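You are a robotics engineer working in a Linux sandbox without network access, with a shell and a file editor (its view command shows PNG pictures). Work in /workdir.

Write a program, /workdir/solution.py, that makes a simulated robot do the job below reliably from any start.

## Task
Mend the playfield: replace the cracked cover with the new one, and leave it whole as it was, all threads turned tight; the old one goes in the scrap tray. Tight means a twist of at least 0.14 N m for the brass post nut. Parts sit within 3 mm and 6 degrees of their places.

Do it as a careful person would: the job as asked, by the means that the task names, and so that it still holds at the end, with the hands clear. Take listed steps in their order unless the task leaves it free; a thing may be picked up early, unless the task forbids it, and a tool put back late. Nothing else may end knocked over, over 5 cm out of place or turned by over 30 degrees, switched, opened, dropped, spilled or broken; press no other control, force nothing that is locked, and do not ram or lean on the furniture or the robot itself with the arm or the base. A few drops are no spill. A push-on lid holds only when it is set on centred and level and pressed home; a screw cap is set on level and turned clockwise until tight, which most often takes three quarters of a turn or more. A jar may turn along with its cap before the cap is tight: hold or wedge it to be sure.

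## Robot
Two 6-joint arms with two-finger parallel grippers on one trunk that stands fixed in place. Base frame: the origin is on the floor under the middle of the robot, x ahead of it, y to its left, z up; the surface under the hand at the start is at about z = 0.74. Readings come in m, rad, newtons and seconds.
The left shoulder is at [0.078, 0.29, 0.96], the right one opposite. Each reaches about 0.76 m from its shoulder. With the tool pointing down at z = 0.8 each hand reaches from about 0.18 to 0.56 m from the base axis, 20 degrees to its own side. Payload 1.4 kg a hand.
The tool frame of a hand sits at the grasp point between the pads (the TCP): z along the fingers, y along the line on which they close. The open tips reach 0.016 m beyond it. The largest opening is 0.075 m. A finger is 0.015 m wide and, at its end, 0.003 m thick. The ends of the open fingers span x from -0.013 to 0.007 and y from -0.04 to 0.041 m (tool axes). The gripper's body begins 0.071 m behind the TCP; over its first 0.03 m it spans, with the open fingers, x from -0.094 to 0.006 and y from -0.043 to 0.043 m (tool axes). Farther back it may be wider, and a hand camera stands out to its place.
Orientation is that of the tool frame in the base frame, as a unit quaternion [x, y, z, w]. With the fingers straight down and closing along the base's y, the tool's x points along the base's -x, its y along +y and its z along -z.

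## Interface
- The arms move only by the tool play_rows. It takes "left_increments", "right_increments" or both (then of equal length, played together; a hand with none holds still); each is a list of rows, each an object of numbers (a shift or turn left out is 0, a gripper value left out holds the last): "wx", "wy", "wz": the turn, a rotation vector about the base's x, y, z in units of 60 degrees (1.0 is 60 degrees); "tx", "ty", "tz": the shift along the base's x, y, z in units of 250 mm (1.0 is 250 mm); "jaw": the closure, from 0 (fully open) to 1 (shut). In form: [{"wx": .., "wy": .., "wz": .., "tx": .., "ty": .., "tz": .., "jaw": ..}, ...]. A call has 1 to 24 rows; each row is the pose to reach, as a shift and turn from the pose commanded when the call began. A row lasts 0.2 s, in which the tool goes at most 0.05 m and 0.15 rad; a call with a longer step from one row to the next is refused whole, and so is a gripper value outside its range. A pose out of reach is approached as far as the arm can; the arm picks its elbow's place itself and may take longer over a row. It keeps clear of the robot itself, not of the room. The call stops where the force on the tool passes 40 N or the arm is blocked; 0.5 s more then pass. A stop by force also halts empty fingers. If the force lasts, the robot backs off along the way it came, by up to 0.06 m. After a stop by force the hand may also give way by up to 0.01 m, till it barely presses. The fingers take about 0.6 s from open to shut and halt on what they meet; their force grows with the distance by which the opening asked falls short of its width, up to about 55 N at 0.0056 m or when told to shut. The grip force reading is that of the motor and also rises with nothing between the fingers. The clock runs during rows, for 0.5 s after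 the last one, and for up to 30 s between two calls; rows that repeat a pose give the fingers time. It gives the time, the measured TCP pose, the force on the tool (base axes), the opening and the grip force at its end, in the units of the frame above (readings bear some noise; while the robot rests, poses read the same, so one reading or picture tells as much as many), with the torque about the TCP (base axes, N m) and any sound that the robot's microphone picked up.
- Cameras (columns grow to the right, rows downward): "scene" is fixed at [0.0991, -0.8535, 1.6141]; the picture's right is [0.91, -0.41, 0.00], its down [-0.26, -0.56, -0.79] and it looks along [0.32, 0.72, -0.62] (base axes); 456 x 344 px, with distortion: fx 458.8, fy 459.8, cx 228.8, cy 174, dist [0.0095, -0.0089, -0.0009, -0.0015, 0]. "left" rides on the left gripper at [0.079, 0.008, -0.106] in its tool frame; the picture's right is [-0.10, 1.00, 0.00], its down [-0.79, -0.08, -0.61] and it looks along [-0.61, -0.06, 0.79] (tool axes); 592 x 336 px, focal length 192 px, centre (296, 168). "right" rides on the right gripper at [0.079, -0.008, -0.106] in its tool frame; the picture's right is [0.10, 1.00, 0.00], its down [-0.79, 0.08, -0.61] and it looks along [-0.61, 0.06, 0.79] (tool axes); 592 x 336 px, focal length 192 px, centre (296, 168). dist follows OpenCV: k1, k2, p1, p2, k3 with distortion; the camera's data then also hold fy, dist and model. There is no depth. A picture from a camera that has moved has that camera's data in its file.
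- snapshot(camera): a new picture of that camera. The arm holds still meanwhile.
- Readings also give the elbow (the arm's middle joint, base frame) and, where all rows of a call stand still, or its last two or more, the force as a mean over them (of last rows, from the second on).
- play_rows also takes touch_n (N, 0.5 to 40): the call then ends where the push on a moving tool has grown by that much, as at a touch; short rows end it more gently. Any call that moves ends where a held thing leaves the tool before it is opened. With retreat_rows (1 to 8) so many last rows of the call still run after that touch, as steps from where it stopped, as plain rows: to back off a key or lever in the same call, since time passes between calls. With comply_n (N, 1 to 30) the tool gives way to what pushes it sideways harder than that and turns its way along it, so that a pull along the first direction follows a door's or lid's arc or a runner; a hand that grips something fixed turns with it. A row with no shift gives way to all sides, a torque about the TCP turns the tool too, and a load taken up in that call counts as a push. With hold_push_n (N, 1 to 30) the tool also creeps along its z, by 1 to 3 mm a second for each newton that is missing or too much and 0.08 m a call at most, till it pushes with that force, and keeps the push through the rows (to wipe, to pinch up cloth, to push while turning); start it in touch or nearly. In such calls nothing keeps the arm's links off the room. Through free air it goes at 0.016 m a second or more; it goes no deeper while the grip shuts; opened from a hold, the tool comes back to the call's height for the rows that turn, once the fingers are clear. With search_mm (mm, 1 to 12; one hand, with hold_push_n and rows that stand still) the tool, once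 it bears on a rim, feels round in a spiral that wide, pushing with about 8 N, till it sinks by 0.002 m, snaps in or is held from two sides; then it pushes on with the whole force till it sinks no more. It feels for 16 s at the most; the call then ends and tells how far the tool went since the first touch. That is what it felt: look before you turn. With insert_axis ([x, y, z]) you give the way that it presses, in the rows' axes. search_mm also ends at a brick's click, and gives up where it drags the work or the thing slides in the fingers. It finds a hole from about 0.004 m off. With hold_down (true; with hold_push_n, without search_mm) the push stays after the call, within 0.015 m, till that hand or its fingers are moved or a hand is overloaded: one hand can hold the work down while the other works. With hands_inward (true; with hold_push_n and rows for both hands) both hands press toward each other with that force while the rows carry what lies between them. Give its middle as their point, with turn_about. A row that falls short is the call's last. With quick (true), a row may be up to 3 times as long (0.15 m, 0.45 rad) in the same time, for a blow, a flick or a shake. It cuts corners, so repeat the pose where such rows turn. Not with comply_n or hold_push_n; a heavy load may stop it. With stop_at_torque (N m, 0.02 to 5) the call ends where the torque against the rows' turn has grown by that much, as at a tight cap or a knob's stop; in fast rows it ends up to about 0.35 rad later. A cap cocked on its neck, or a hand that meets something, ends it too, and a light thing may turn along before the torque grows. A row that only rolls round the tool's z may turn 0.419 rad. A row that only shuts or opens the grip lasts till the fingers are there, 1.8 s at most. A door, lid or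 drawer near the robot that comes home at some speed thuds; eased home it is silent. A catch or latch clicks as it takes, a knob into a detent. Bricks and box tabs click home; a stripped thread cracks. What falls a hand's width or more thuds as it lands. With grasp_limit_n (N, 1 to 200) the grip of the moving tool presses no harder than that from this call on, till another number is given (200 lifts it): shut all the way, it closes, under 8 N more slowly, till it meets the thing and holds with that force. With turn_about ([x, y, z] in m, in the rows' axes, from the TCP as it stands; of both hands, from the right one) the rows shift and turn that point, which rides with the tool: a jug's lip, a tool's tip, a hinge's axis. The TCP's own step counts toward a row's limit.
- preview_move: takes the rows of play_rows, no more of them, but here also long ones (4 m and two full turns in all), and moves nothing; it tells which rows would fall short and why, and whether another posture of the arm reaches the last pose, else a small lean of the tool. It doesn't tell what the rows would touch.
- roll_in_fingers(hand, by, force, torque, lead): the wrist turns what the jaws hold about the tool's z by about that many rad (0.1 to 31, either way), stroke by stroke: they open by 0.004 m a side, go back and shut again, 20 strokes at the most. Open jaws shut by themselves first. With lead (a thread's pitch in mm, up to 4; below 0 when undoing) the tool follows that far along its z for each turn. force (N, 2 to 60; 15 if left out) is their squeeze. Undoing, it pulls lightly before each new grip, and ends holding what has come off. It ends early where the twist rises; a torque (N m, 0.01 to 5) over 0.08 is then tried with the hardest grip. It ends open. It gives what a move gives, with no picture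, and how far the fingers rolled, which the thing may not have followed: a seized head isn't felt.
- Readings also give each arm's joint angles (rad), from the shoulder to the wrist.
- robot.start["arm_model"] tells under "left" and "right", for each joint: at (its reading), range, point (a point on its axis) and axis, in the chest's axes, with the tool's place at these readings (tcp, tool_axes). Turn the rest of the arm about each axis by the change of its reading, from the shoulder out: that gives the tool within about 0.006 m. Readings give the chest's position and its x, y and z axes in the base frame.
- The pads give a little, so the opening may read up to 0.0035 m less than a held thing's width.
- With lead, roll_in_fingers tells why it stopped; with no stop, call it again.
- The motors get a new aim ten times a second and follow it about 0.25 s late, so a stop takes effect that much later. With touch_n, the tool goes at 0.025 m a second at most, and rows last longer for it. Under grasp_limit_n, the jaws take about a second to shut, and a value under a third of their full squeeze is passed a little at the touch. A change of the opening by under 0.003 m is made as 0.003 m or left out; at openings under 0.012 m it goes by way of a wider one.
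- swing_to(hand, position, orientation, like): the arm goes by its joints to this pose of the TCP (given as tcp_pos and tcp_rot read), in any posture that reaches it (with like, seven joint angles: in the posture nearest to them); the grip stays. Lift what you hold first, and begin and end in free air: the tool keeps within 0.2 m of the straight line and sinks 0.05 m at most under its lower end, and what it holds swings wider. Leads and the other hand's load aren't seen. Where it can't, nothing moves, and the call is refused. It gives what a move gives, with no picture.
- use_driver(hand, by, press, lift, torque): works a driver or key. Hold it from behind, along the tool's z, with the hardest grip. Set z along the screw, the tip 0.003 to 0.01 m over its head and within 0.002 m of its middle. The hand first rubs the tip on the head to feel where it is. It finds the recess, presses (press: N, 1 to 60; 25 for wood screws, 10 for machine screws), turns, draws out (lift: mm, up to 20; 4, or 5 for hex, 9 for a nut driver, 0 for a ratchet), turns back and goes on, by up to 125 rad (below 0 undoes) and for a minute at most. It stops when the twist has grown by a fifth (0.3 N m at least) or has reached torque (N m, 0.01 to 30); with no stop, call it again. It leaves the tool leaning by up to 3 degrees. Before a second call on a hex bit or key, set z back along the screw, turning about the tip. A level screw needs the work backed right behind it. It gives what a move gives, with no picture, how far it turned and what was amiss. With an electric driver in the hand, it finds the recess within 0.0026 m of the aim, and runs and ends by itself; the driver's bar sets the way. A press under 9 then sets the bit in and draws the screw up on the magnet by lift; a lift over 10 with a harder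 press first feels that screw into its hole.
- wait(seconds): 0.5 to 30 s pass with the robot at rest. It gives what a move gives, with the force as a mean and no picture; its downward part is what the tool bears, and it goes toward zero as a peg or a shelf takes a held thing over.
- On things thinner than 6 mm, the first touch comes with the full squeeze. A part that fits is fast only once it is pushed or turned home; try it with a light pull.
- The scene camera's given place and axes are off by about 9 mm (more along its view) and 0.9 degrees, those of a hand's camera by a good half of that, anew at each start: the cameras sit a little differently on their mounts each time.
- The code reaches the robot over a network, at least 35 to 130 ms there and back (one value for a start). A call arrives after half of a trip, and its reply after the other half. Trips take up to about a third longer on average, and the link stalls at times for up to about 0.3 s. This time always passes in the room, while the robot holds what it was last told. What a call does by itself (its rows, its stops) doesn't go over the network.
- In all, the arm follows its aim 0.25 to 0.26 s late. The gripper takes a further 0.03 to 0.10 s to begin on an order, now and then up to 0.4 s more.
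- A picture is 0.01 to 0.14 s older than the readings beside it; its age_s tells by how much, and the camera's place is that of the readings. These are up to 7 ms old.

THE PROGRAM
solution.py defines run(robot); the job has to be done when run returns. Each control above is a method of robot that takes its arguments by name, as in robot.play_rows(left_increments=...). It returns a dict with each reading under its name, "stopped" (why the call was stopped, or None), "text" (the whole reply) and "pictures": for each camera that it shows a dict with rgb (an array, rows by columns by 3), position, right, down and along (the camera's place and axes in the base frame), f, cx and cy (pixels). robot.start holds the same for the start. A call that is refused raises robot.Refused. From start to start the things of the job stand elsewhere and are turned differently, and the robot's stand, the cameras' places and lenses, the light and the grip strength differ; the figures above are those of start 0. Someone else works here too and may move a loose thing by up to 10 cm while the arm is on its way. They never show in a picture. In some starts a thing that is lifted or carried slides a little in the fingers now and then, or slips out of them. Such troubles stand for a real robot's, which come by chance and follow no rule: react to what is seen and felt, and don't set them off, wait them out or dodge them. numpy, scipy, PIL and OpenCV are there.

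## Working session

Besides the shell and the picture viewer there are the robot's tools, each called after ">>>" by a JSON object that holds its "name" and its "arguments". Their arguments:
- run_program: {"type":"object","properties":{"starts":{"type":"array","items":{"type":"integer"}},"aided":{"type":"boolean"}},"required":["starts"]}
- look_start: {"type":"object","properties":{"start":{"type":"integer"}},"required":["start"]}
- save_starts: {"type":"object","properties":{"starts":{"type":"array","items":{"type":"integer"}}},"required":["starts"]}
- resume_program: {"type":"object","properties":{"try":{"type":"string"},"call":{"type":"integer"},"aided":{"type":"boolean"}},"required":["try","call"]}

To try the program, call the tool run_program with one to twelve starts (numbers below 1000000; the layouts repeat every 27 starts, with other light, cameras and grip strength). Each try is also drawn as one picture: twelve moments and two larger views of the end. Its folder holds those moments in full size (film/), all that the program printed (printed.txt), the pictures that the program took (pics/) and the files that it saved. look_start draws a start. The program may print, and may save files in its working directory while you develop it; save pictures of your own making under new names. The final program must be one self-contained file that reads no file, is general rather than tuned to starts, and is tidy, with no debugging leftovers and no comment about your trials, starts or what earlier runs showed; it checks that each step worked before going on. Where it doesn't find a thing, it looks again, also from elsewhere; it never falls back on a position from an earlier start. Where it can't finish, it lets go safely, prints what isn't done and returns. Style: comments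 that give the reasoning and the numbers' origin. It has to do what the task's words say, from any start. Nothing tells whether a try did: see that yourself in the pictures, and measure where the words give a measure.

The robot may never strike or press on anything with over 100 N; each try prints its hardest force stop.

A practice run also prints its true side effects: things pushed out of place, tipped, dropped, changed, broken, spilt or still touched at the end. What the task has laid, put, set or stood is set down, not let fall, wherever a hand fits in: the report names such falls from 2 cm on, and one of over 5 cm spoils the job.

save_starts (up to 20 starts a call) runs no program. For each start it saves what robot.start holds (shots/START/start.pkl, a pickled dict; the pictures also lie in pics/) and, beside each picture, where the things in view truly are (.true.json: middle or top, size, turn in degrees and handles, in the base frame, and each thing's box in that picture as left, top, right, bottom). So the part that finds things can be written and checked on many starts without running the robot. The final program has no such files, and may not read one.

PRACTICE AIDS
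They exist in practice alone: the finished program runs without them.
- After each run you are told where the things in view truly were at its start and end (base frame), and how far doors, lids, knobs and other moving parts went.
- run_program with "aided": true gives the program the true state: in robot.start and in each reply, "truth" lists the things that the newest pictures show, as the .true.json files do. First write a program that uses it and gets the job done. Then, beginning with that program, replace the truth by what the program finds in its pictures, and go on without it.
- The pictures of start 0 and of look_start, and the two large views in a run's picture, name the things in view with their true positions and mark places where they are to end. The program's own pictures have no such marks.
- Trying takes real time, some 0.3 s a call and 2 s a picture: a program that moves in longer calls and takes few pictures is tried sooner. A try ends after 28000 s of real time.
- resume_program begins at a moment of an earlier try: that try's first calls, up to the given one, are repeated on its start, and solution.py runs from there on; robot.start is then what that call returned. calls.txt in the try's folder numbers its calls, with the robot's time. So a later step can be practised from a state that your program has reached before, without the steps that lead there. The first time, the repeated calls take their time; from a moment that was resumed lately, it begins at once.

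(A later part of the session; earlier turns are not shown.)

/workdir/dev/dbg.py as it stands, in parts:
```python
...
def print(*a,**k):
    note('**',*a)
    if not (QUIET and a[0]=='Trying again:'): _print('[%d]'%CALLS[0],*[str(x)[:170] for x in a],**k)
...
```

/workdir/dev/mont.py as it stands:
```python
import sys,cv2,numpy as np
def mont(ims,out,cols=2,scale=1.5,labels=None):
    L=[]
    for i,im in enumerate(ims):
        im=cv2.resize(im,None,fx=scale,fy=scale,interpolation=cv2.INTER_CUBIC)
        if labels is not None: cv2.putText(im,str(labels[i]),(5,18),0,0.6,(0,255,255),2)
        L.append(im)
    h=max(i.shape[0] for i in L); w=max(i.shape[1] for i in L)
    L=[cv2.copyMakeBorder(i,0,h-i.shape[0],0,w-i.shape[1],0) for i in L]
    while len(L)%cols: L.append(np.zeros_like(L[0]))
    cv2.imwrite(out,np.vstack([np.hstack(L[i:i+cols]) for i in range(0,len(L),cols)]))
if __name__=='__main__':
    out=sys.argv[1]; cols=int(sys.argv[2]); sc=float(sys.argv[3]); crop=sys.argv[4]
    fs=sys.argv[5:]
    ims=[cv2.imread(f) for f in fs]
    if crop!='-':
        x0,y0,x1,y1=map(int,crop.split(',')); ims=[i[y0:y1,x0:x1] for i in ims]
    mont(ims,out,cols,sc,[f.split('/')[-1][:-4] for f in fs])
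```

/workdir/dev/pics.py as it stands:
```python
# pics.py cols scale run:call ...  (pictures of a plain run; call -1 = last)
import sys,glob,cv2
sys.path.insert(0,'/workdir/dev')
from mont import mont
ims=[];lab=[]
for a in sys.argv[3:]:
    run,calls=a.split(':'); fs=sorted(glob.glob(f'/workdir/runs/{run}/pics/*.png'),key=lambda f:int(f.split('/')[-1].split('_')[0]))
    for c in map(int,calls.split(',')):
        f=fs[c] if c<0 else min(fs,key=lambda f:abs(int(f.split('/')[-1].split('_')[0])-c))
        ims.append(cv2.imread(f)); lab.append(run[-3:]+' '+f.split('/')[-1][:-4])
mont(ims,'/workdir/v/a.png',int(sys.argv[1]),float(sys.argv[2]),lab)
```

>>> {"name": "run_program", "arguments": {"starts": [488,491,494,497,498,500,503,504,505,508,509,511]}}

```text
start 488: the program ran to its end; ended at 828 s after 353 calls; force stops 0; side effects: none; picture: runs/058_start488/film.png
truly, at the start (base frame, m): new cover middle [0.312, 0.222, 0.755], turned -69.0 degrees; brass post nut middle [0.508, 0.119, 0.803], turned -78.0 degrees; brass post nut middle [0.409, 0.062, 0.803], turned -78.0 degrees; cracked cover middle [0.459, 0.091, 0.794], turned -78.0 degrees; scrap top [0.5, -0.14, 0.744], turned -78.0 degrees; cover rest middle [0.304, 0.225, 0.747], turned -69.0 degrees; scrap tray middle [0.5, -0.14, 0.752], turned -78.0 degrees; playfield leaflet middle [0.698, 0.104, 0.873], turned -78.0 degrees
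truly, at the end (base frame, m): new cover middle [0.459, 0.091, 0.794], turned -78.0 degrees; brass post nut middle [0.508, 0.119, 0.803], turned -55.0 degrees; brass post nut middle [0.409, 0.062, 0.803], turned -64.0 degrees; cracked cover middle [0.501, -0.146, 0.745], turned -78.0 degrees; scrap top [0.5, -0.14, 0.744], turned -78.0 degrees; long shooter spring middle [0.538, -0.398, 0.784], turned -78.0 degrees; cover rest middle [0.304, 0.225, 0.747], turned -69.0 degrees; short barrel spring middle [0.548, -0.447, 0.759], turned -78.0 degrees; brass shooter collar middle [0.558, -0.496, 0.755], turned -78.0 degrees; spring peg block middle [0.548, -0.447, 0.75], turned -78.0 degrees; shooter rod middle [0.586, -0.633, 0.841], turned -78.0 degrees
A nut is tight: it holds 0.20 N m.
A nut is tight: it holds 0.22 N m.
A nut is tight: it holds 0.21 N m.
A nut is tight: it holds 0.21 N m.

start 491: the program ran to its end; ended at 904 s after 405 calls; force stops 0; side effects: none; picture: runs/058_start491/film.png
truly, at the start (base frame, m): new cover middle [0.394, 0.25, 0.755], turned -65.0 degrees; brass post nut middle [0.508, 0.119, 0.803], turned -78.0 degrees; brass post nut middle [0.409, 0.062, 0.803], turned -78.0 degrees; cracked cover middle [0.459, 0.091, 0.794], turned -78.0 degrees; scrap top [0.5, -0.14, 0.744], turned -78.0 degrees; cover rest middle [0.385, 0.252, 0.747], turned -65.0 degrees; scrap tray middle [0.5, -0.14, 0.752], turned -78.0 degrees; playfield leaflet middle [0.698, 0.104, 0.873], turned -78.0 degrees
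truly, at the end (base frame, m): new cover middle [0.458, 0.09, 0.794], turned -79.0 degrees; brass post nut middle [0.508, 0.119, 0.803], turned -62.0 degrees; brass post nut middle [0.409, 0.062, 0.803], turned -83.0 degrees; cracked cover middle [0.503, -0.146, 0.745], turned -79.0 degrees; scrap top [0.5, -0.14, 0.744], turned -78.0 degrees; long shooter spring middle [0.538, -0.398, 0.784], turned -78.0 degrees; short barrel spring middle [0.548, -0.447, 0.759], turned -78.0 degrees; cover rest middle [0.385, 0.252, 0.747], turned -65.0 degrees; spring peg block middle [0.548, -0.447, 0.75], turned -78.0 degrees; shooter rod middle [0.586, -0.633, 0.841], turned -78.0 degrees
A nut is tight: it holds 0.20 N m.
A nut is tight: it holds 0.25 N m.
A nut is tight: it holds 0.20 N m.
A nut is tight: it holds 0.19 N m.

start 494: the program ran to its end; ended at 908 s after 409 calls; force stops 0; side effects: none; picture: runs/058_start494/film.png
truly, at the start (base frame, m): new cover middle [0.318, 0.298, 0.755], turned -89.0 degrees; brass post nut middle [0.508, 0.19, 0.803], turned -78.0 degrees; cracked cover middle [0.459, 0.162, 0.794], turned -78.0 degrees; scrap top [0.5, -0.07, 0.744], turned -78.0 degrees; cover rest middle [0.311, 0.304, 0.747], turned -89.0 degrees; scrap tray middle [0.5, -0.07, 0.752], turned -78.0 degrees
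truly, at the end (base frame, m): new cover middle [0.459, 0.161, 0.794], turned -79.0 degrees; brass post nut middle [0.508, 0.19, 0.803], turned -69.0 degrees; brass post nut middle [0.409, 0.133, 0.803], turned -73.0 degrees; cracked cover middle [0.495, -0.077, 0.745], turned -79.0 degrees; scrap top [0.501, -0.074, 0.744], turned -78.0 degrees; cover rest middle [0.311, 0.304, 0.747], turned -89.0 degrees; long shooter spring middle [0.538, -0.327, 0.784], turned -78.0 degrees; brass shooter collar middle [0.558, -0.425, 0.755], turned -78.0 degrees; short barrel spring middle [0.548, -0.376, 0.759], turned -78.0 degrees; spring peg block middle [0.548, -0.376, 0.75], turned -78.0 degrees
Trying again: the left hand lost what it held
A nut is tight: it holds 0.24 N m.
A nut is tight: it holds 0.24 N m.
A nut is tight: it holds 0.28 N m.
A nut is tight: it holds 0.21 N m.

start 497: the program ran to its end; ended at 883 s after 415 calls; force stops 0; side effects: none; picture: runs/058_start497/film.png
truly, at the start (base frame, m): new cover middle [0.294, 0.141, 0.755], turned -39.0 degrees; brass post nut middle [0.508, 0.049, 0.803], turned -78.0 degrees; brass post nut middle [0.409, -0.008, 0.803], turned -78.0 degrees; cracked cover middle [0.459, 0.02, 0.794], turned -78.0 degrees; scrap top [0.5, -0.211, 0.744], turned -78.0 degrees; cover rest middle [0.285, 0.14, 0.747], turned -39.0 degrees; scrap tray middle [0.5, -0.211, 0.752], turned -78.0 degrees; playfield leaflet middle [0.698, 0.034, 0.873], turned -78.0 degrees
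truly, at the end (base frame, m): new cover middle [0.459, 0.02, 0.794], turned -79.0 degrees; brass post nut middle [0.508, 0.049, 0.803], turned -94.0 degrees; brass post nut middle [0.409, -0.008, 0.803], turned -67.0 degrees; cracked cover middle [0.5, -0.217, 0.745], turned -79.0 degrees; long shooter spring middle [0.538, -0.469, 0.784], turned -78.0 degrees; spring peg block middle [0.548, -0.518, 0.75], turned -78.0 degrees; cover rest middle [0.285, 0.14, 0.747], turned -39.0 degrees; shooter rod middle [0.586, -0.704, 0.841], turned -78.0 degrees; scrap tray middle [0.5, -0.211, 0.752], turned -78.0 degrees
A nut is tight: it holds 0.26 N m.
A nut is tight: it holds 0.24 N m.
A nut is tight: it holds 0.25 N m.
A nut is tight: it holds 0.23 N m.

start 498: the program ran to its end; ended at 844 s after 381 calls; force stops 0; side effects: none; picture: runs/058_start498/film.png
truly, at the start (base frame, m): new cover middle [0.421, 0.263, 0.755], turned -75.0 degrees; brass post nut middle [0.508, 0.119, 0.803], turned -78.0 degrees; brass post nut middle [0.409, 0.062, 0.803], turned -78.0 degrees; cracked cover middle [0.459, 0.091, 0.794], turned -78.0 degrees; scrap top [0.5, -0.14, 0.744], turned -78.0 degrees; cover rest middle [0.412, 0.267, 0.747], turned -75.0 degrees; scrap tray middle [0.5, -0.14, 0.752], turned -78.0 degrees; playfield leaflet middle [0.698, 0.104, 0.873], turned -78.0 degrees
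truly, at the end (base frame, m): new cover middle [0.459, 0.091, 0.794], turned -78.0 degrees; brass post nut middle [0.508, 0.119, 0.803], turned -69.0 degrees; brass post nut middle [0.409, 0.062, 0.803], turned -62.0 degrees; cracked cover middle [0.502, -0.144, 0.745], turned -78.0 degrees; scrap top [0.5, -0.141, 0.744], turned -78.0 degrees; long shooter spring middle [0.538, -0.398, 0.784], turned -78.0 degrees; cover rest middle [0.412, 0.267, 0.747], turned -75.0 degrees; short barrel spring middle [0.548, -0.447, 0.759], turned -78.0 degrees; brass shooter collar middle [0.558, -0.496, 0.755], turned -78.0 degrees; spring peg block middle [0.548, -0.447, 0.75], turned -78.0 degrees; shooter rod middle [0.586, -0.633, 0.841], turned -78.0 degrees
A nut is tight: it holds 0.22 N m.
A nut is tight: it holds 0.26 N m.
A nut is tight: it holds 0.26 N m.
A nut is tight: it holds 0.20 N m.

start 500: the program ran to its end; ended at 934 s after 411 calls; force stops 0; side effects: none; picture: runs/058_start500/film.png
truly, at the start (base frame, m): new cover middle [0.427, 0.181, 0.755], turned -70.0 degrees; brass post nut middle [0.508, 0.049, 0.803], turned -78.0 degrees; brass post nut middle [0.409, -0.008, 0.803], turned -78.0 degrees; cracked cover middle [0.459, 0.02, 0.794], turned -78.0 degrees; scrap top [0.5, -0.211, 0.744], turned -78.0 degrees; cover rest middle [0.418, 0.184, 0.747], turned -70.0 degrees; scrap tray middle [0.5, -0.211, 0.752], turned -78.0 degrees; playfield leaflet middle [0.698, 0.034, 0.873], turned -78.0 degrees
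truly, at the end (base frame, m): new cover middle [0.459, 0.02, 0.794], turned -79.0 degrees; brass post nut middle [0.508, 0.049, 0.803], turned -19.0 degrees; brass post nut middle [0.409, -0.008, 0.803], turned -62.0 degrees; cracked cover middle [0.5, -0.215, 0.745], turned -79.0 degrees; scrap top [0.5, -0.211, 0.744], turned -78.0 degrees; long shooter spring middle [0.538, -0.469, 0.784], turned -78.0 degrees; spring peg block middle [0.548, -0.518, 0.75], turned -78.0 degrees; cover rest middle [0.418, 0.184, 0.747], turned -70.0 degrees; shooter rod middle [0.586, -0.704, 0.841], turned -78.0 degrees; scrap tray middle [0.5, -0.211, 0.752], turned -78.0 degrees
A nut is tight: it holds 0.21 N m.
A nut is tight: it holds 0.27 N m.
A nut is tight: it holds 0.21 N m.
A nut is tight: it holds 0.27 N m.

start 503: the program ran to its end; ended at 841 s after 384 calls; force stops 0; side effects: none; picture: runs/058_start503/film.png
truly, at the start (base frame, m): new cover middle [0.455, 0.278, 0.755], turned -95.0 degrees; brass post nut middle [0.508, 0.119, 0.803], turned -78.0 degrees; brass post nut middle [0.409, 0.062, 0.803], turned -78.0 degrees; cracked cover middle [0.459, 0.091, 0.794], turned -78.0 degrees; scrap top [0.5, -0.14, 0.744], turned -78.0 degrees; cover rest middle [0.448, 0.285, 0.747], turned -95.0 degrees; scrap tray middle [0.5, -0.14, 0.752], turned -78.0 degrees
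truly, at the end (base frame, m): new cover middle [0.458, 0.09, 0.794], turned -79.0 degrees; brass post nut middle [0.508, 0.119, 0.803], turned -60.0 degrees; brass post nut middle [0.409, 0.062, 0.803], turned -64.0 degrees; cracked cover middle [0.501, -0.145, 0.745], turned -78.0 degrees; scrap top [0.5, -0.14, 0.744], turned -78.0 degrees; long shooter spring middle [0.538, -0.398, 0.784], turned -78.0 degrees; cover rest middle [0.448, 0.285, 0.747], turned -95.0 degrees; short barrel spring middle [0.548, -0.447, 0.759], turned -78.0 degrees; brass shooter collar middle [0.558, -0.496, 0.755], turned -78.0 degrees; spring peg block middle [0.548, -0.447, 0.75], turned -78.0 degrees; shooter rod middle [0.586, -0.633, 0.841], turned -78.0 degrees
A nut is tight: it holds 0.23 N m.
A nut is tight: it holds 0.21 N m.
A nut is tight: it holds 0.20 N m.
A nut is tight: it holds 0.23 N m.

start 504: the program ran to its end; ended at 828 s after 361 calls; force stops 0; side effects: none; picture: runs/058_start504/film.png
truly, at the start (base frame, m): new cover middle [0.342, 0.225, 0.755], turned -56.0 degrees; brass post nut middle [0.508, 0.119, 0.803], turned -78.0 degrees; brass post nut middle [0.409, 0.062, 0.803], turned -78.0 degrees; cracked cover middle [0.459, 0.091, 0.794], turned -78.0 degrees; scrap top [0.5, -0.14, 0.744], turned -78.0 degrees; cover rest middle [0.333, 0.226, 0.747], turned -56.0 degrees; scrap tray middle [0.5, -0.14, 0.752], turned -78.0 degrees; playfield leaflet middle [0.698, 0.104, 0.873], turned -78.0 degrees
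truly, at the end (base frame, m): new cover middle [0.459, 0.091, 0.794], turned -78.0 degrees; brass post nut middle [0.508, 0.119, 0.803], turned -68.0 degrees; brass post nut middle [0.409, 0.062, 0.803], turned -61.0 degrees; cracked cover middle [0.501, -0.146, 0.745], turned -78.0 degrees; long shooter spring middle [0.538, -0.398, 0.784], turned -78.0 degrees; short barrel spring middle [0.548, -0.447, 0.759], turned -78.0 degrees; spring peg block middle [0.548, -0.447, 0.75], turned -78.0 degrees; brass shooter collar middle [0.558, -0.496, 0.755], turned -78.0 degrees; cover rest middle [0.333, 0.226, 0.747], turned -56.0 degrees; shooter rod middle [0.586, -0.633, 0.841], turned -78.0 degrees
A nut is tight: it holds 0.21 N m.
A nut is tight: it holds 0.24 N m.
A nut is tight: it holds 0.20 N m.
A nut is tight: it holds 0.23 N m.

start 505: the program ran to its end; ended at 858 s after 389 calls; force stops 0; side effects: none; picture: runs/058_start505/film.png
truly, at the start (base frame, m): new cover middle [0.33, 0.307, 0.755], turned -117.0 degrees; brass post nut middle [0.508, 0.19, 0.803], turned -78.0 degrees; brass post nut middle [0.409, 0.133, 0.803], turned -78.0 degrees; cracked cover middle [0.459, 0.162, 0.794], turned -78.0 degrees; scrap top [0.5, -0.07, 0.744], turned -78.0 degrees; cover rest middle [0.326, 0.316, 0.747], turned -117.0 degrees; scrap tray middle [0.5, -0.07, 0.752], turned -78.0 degrees; playfield leaflet middle [0.698, 0.175, 0.873], turned -78.0 degrees; long shooter spring middle [0.538, -0.327, 0.784], turned -78.0 degrees
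truly, at the end (base frame, m): new cover middle [0.458, 0.162, 0.794], turned -78.0 degrees; brass post nut middle [0.508, 0.19, 0.803], turned -68.0 degrees; brass post nut middle [0.409, 0.133, 0.803], turned -66.0 degrees; cracked cover middle [0.497, -0.076, 0.745], turned -77.0 degrees; scrap top [0.5, -0.07, 0.744], turned -78.0 degrees; cover rest middle [0.326, 0.316, 0.747], turned -117.0 degrees; long shooter spring middle [0.538, -0.327, 0.784], turned -78.0 degrees; short barrel spring middle [0.548, -0.376, 0.759], turned -78.0 degrees; brass shooter collar middle [0.558, -0.425, 0.755], turned -78.0 degrees; spring peg block middle [0.548, -0.376, 0.75], turned -78.0 degrees; shooter rod middle [0.586, -0.563, 0.841], turned -78.0 degrees
A nut is tight: it holds 0.22 N m.
A nut is tight: it holds 0.22 N m.
A nut is tight: it holds 0.23 N m.
A nut is tight: it holds 0.24 N m.

start 508: the program ran to its end; ended at 962 s after 441 calls; force stops 0; side effects: none; picture: runs/058_start508/film.png
truly, at the start (base frame, m): new cover middle [0.337, 0.174, 0.755], turned -90.0 degrees; brass post nut middle [0.508, 0.049, 0.803], turned -78.0 degrees; brass post nut middle [0.409, -0.008, 0.803], turned -78.0 degrees; cracked cover middle [0.459, 0.02, 0.794], turned -78.0 degrees; scrap top [0.5, -0.211, 0.744], turned -78.0 degrees; cover rest middle [0.329, 0.18, 0.747], turned -90.0 degrees; scrap tray middle [0.5, -0.211, 0.752], turned -78.0 degrees
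truly, at the end (base frame, m): new cover middle [0.459, 0.02, 0.794], turned -79.0 degrees; brass post nut middle [0.508, 0.049, 0.803], turned -26.0 degrees; brass post nut middle [0.409, -0.008, 0.803], turned -77.0 degrees; cracked cover middle [0.502, -0.216, 0.745], turned -78.0 degrees; scrap top [0.5, -0.211, 0.744], turned -78.0 degrees; long shooter spring middle [0.538, -0.469, 0.784], turned -78.0 degrees; spring peg block middle [0.548, -0.518, 0.75], turned -78.0 degrees; brass shooter collar middle [0.558, -0.567, 0.755], turned -78.0 degrees; cover rest middle [0.329, 0.18, 0.747], turned -90.0 degrees; scrap tray middle [0.5, -0.211, 0.752], turned -78.0 degrees; shooter rod middle [0.586, -0.704, 0.841], turned -78.0 degrees
A nut is tight: it holds 0.21 N m.
A nut is tight: it holds 0.28 N m.
A nut is tight: it holds 0.21 N m.
A nut is tight: it holds 0.19 N m.

start 509: the program ran to its end; ended at 1020 s after 448 calls; force stops 0; side effects: none; picture: runs/058_start509/film.png
truly, at the start (base frame, m): new cover middle [0.485, 0.233, 0.755], turned -80.0 degrees; brass post nut middle [0.543, 0.084, 0.803], turned -78.0 degrees; brass post nut middle [0.445, 0.027, 0.803], turned -78.0 degrees; cracked cover middle [0.494, 0.056, 0.794], turned -78.0 degrees; scrap top [0.535, -0.176, 0.744], turned -78.0 degrees; cover rest middle [0.477, 0.238, 0.747], turned -80.0 degrees; scrap tray middle [0.535, -0.176, 0.752], turned -78.0 degrees
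truly, at the end (base frame, m): new cover middle [0.494, 0.055, 0.794], turned -79.0 degrees; brass post nut middle [0.543, 0.084, 0.803], turned -21.0 degrees; brass post nut middle [0.445, 0.027, 0.803], turned -63.0 degrees; cracked cover middle [0.537, -0.181, 0.745], turned -79.0 degrees; scrap top [0.535, -0.176, 0.744], turned -78.0 degrees; long shooter spring middle [0.573, -0.434, 0.784], turned -78.0 degrees; short barrel spring middle [0.583, -0.482, 0.759], turned -78.0 degrees; spring peg block middle [0.583, -0.482, 0.75], turned -78.0 degrees; cover rest middle [0.477, 0.238, 0.747], turned -80.0 degrees; brass shooter collar middle [0.593, -0.531, 0.755], turned -78.0 degrees; shooter rod middle [0.621, -0.669, 0.841], turned -78.0 degrees; scrap tray middle [0.535, -0.176, 0.752], turned -78.0 degrees
A nut is tight: it holds 0.24 N m.
A nut is tight: it holds 0.20 N m.
A nut is tight: it holds 0.21 N m.
A nut is tight: it holds 0.23 N m.

start 511: the program ran to its end; ended at 849 s after 373 calls; force stops 0; side effects: none; picture: runs/058_start511/film.png
truly, at the start (base frame, m): new cover middle [0.377, 0.345, 0.755], turned -91.0 degrees; brass post nut middle [0.508, 0.19, 0.803], turned -78.0 degrees; brass post nut middle [0.409, 0.133, 0.803], turned -78.0 degrees; cracked cover middle [0.459, 0.162, 0.794], turned -78.0 degrees; scrap top [0.5, -0.07, 0.744], turned -78.0 degrees; cover rest middle [0.37, 0.351, 0.747], turned -91.0 degrees; scrap tray middle [0.5, -0.07, 0.752], turned -78.0 degrees; playfield leaflet middle [0.698, 0.175, 0.873], turned -78.0 degrees
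truly, at the end (base frame, m): new cover middle [0.458, 0.161, 0.794], turned -78.0 degrees; brass post nut middle [0.508, 0.19, 0.803], turned -70.0 degrees; brass post nut middle [0.409, 0.133, 0.803], turned -75.0 degrees; cracked cover middle [0.494, -0.077, 0.745], turned -79.0 degrees; scrap top [0.5, -0.07, 0.744], turned -78.0 degrees; cover rest middle [0.37, 0.351, 0.747], turned -91.0 degrees; long shooter spring middle [0.538, -0.327, 0.784], turned -78.0 degrees; brass shooter collar middle [0.558, -0.425, 0.755], turned -78.0 degrees; short barrel spring middle [0.548, -0.376, 0.759], turned -78.0 degrees; spring peg block middle [0.548, -0.376, 0.75], turned -78.0 degrees
A nut is tight: it holds 0.26 N m.
A nut is tight: it holds 0.21 N m.
A nut is tight: it holds 0.34 N m.
A nut is tight: it holds 0.31 N m.
```

```bash
cd /workdir; ls runs/058_start494/pics | grep png | sort -n | tr '\n' ' '; python3 dev/pics.py 4 .66 058_start494:105,110,114,118,122,126,130,134,138,142,146,150,154,158,162,166
```

```text
000_left.png 000_right.png 000_scene.png 004_right.png 008_left.png 011_left.png 013_left.png 016_left.png 018_left.png 070_left.png 074_left.png 077_left.png 079_left.png 081_left.png 084_left.png 127_left.png 131_left.png 133_left.png 135_left.png 138_left.png 140_left.png 142_left.png 145_left.png 148_left.png 150_left.png 156_left.png 158_left.png 161_left.png 164_left.png 166_left.png 168_left.png 171_left.png 176_left.png 179_left.png 181_left.png 183_left.png 186_left.png 188_left.png 190_left.png 192_left.png 194_left.png 198_left.png 201_left.png 203_left.png 205_left.png 207_left.png 209_left.png 211_left.png 213_left.png 217_left.png 219_left.png 221_left.png 223_left.png 225_left.png 254_left.png 256_left.png 258_left.png 260_left.png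 292_left.png 294_left.png 296_left.png 298_left.png 300_left.png 302_left.png 304_left.png 307_left.png 310_left.png 312_left.png 314_left.png 316_left.png 318_left.png 346_left.png 348_left.png 351_left.png 353_left.png 384_left.png 386_left.png 388_left.png 390_left.png 421_left.png 423_left.png 425_left.png 427_left.png 
```

View /workdir/v/a.png

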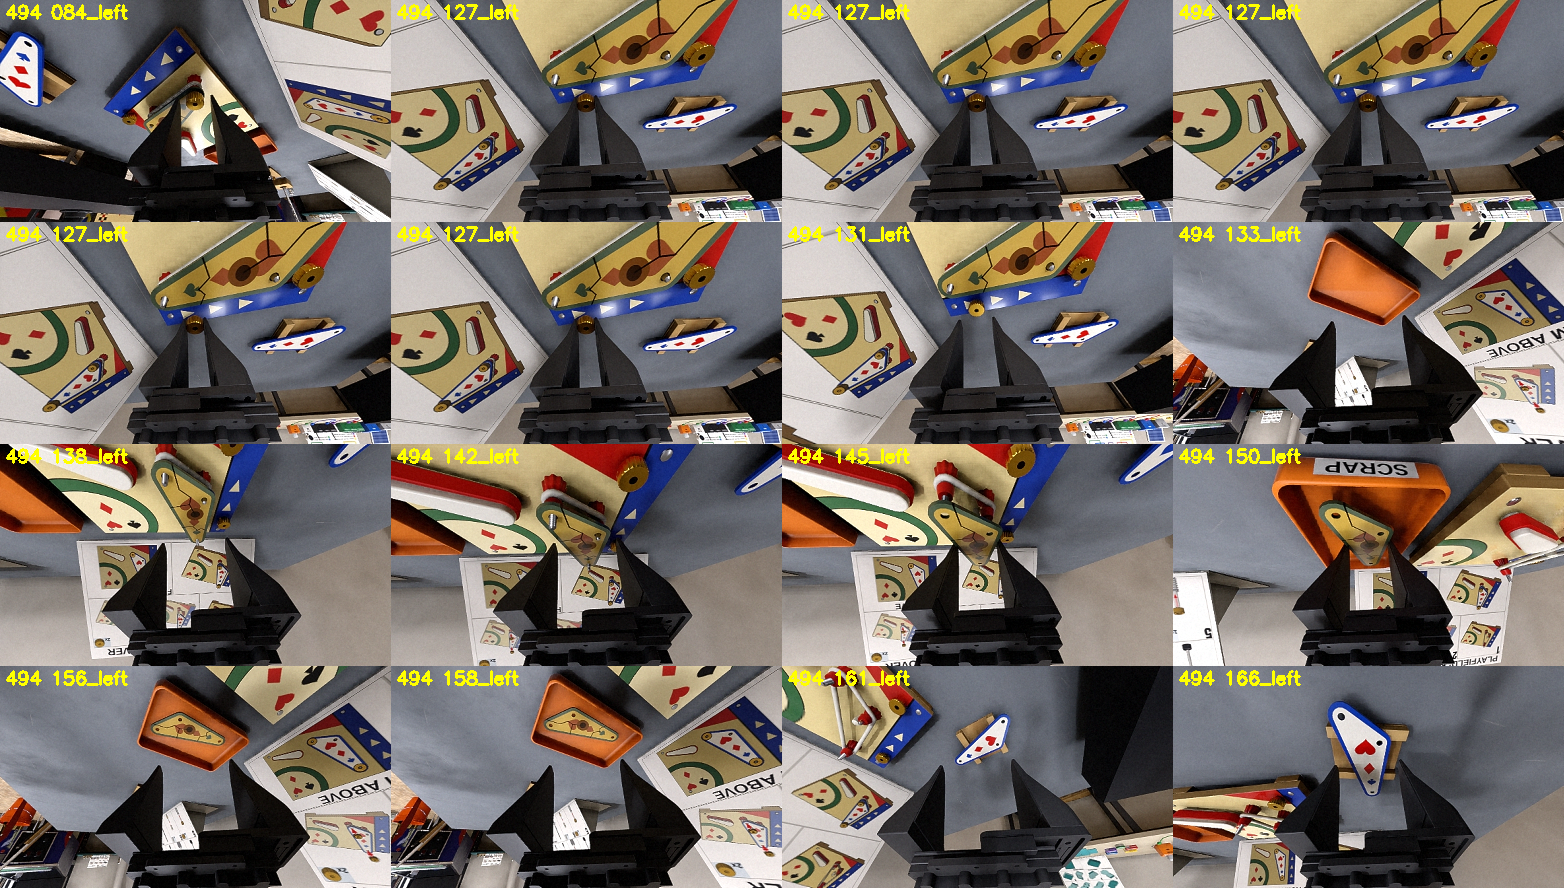

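```bash
cd /workdir && python3 dev/pics.py 4 .66 058_start494:168,171,176,179,183,186,188,192,194,198,201,205,209,211,213,217,219,221,223,225; sed -n 120,150p runs/058_start494/calls.txt | tr '\n' ';'; echo; sed -n 112,142p runs/058_start505/calls.txt | tr '\n' ';'
```

```text
120 318.5 s snapshot;121 320.2 s play_rows;122 321.2 s play_rows;123 322.4 s play_rows;124 325.8 s play_rows;125 325.8 s snapshot;126 327.2 s play_rows;127 327.2 s snapshot;128 348.1 s play_rows;129 348.2 s snapshot;130 368.2 s play_rows;131 368.2 s snapshot;132 370.1 s play_rows;133 370.1 s snapshot;134 371.6 s play_rows;135 371.6 s snapshot;136 373.7 s play_rows;137 375.3 s play_rows;138 375.3 s snapshot;139 378.5 s play_rows;140 379.5 s play_rows;141 380.7 s play_rows;142 383.0 s play_rows;143 383.1 s snapshot;144 404.4 s play_rows;145 404.5 s snapshot;146 406.6 s play_rows;147 406.6 s snapshot;148 408.0 s play_rows;149 408.1 s snapshot;150 409.6 s play_rows;
112 307.4 s snapshot;113 309.8 s play_rows;114 311.4 s play_rows;115 311.5 s snapshot;116 317.4 s play_rows;117 318.2 s play_rows;118 318.3 s snapshot;119 320.3 s play_rows;120 320.4 s snapshot;121 322.0 s play_rows;122 323.0 s play_rows;123 324.2 s play_rows;124 327.6 s play_rows;125 327.7 s snapshot;126 329.0 s play_rows;127 329.1 s snapshot;128 349.4 s play_rows;129 349.5 s snapshot;130 369.1 s play_rows;131 369.1 s snapshot;132 371.1 s play_rows;133 371.2 s snapshot;134 372.6 s play_rows;135 372.6 s snapshot;136 375.1 s play_rows;137 376.7 s play_rows;138 376.8 s snapshot;139 382.2 s play_rows;140 382.3 s snapshot;141 383.4 s play_rows;142 383.4 s snapshot;
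```

View /workdir/v/a.png

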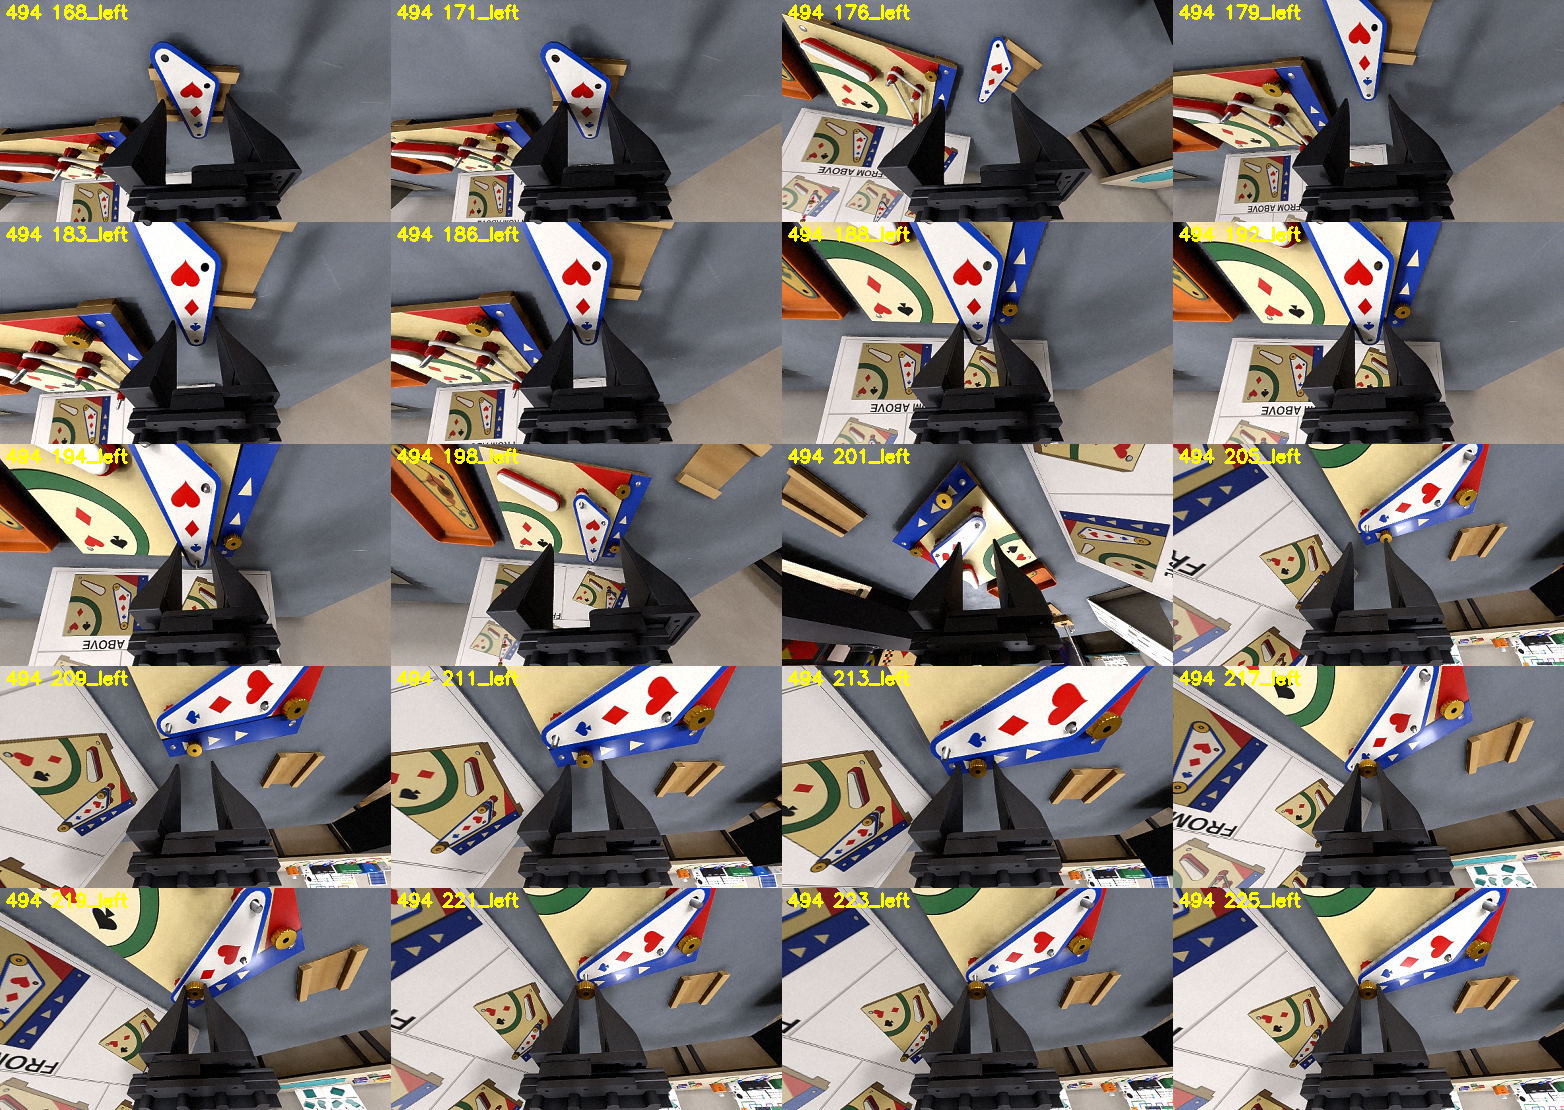

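```bash
cd /workdir; python3 -c "
import random; random.seed(5)
print([27*random.randrange(100,30000)+k for k in (10,13,16,0,9,15,20,23,10,13,21,26)])"
```

```text
[553807, 228703, 658978, 319896, 706221, 613563, 747218, 657311, 579565, 471649, 28371, 746198]
```

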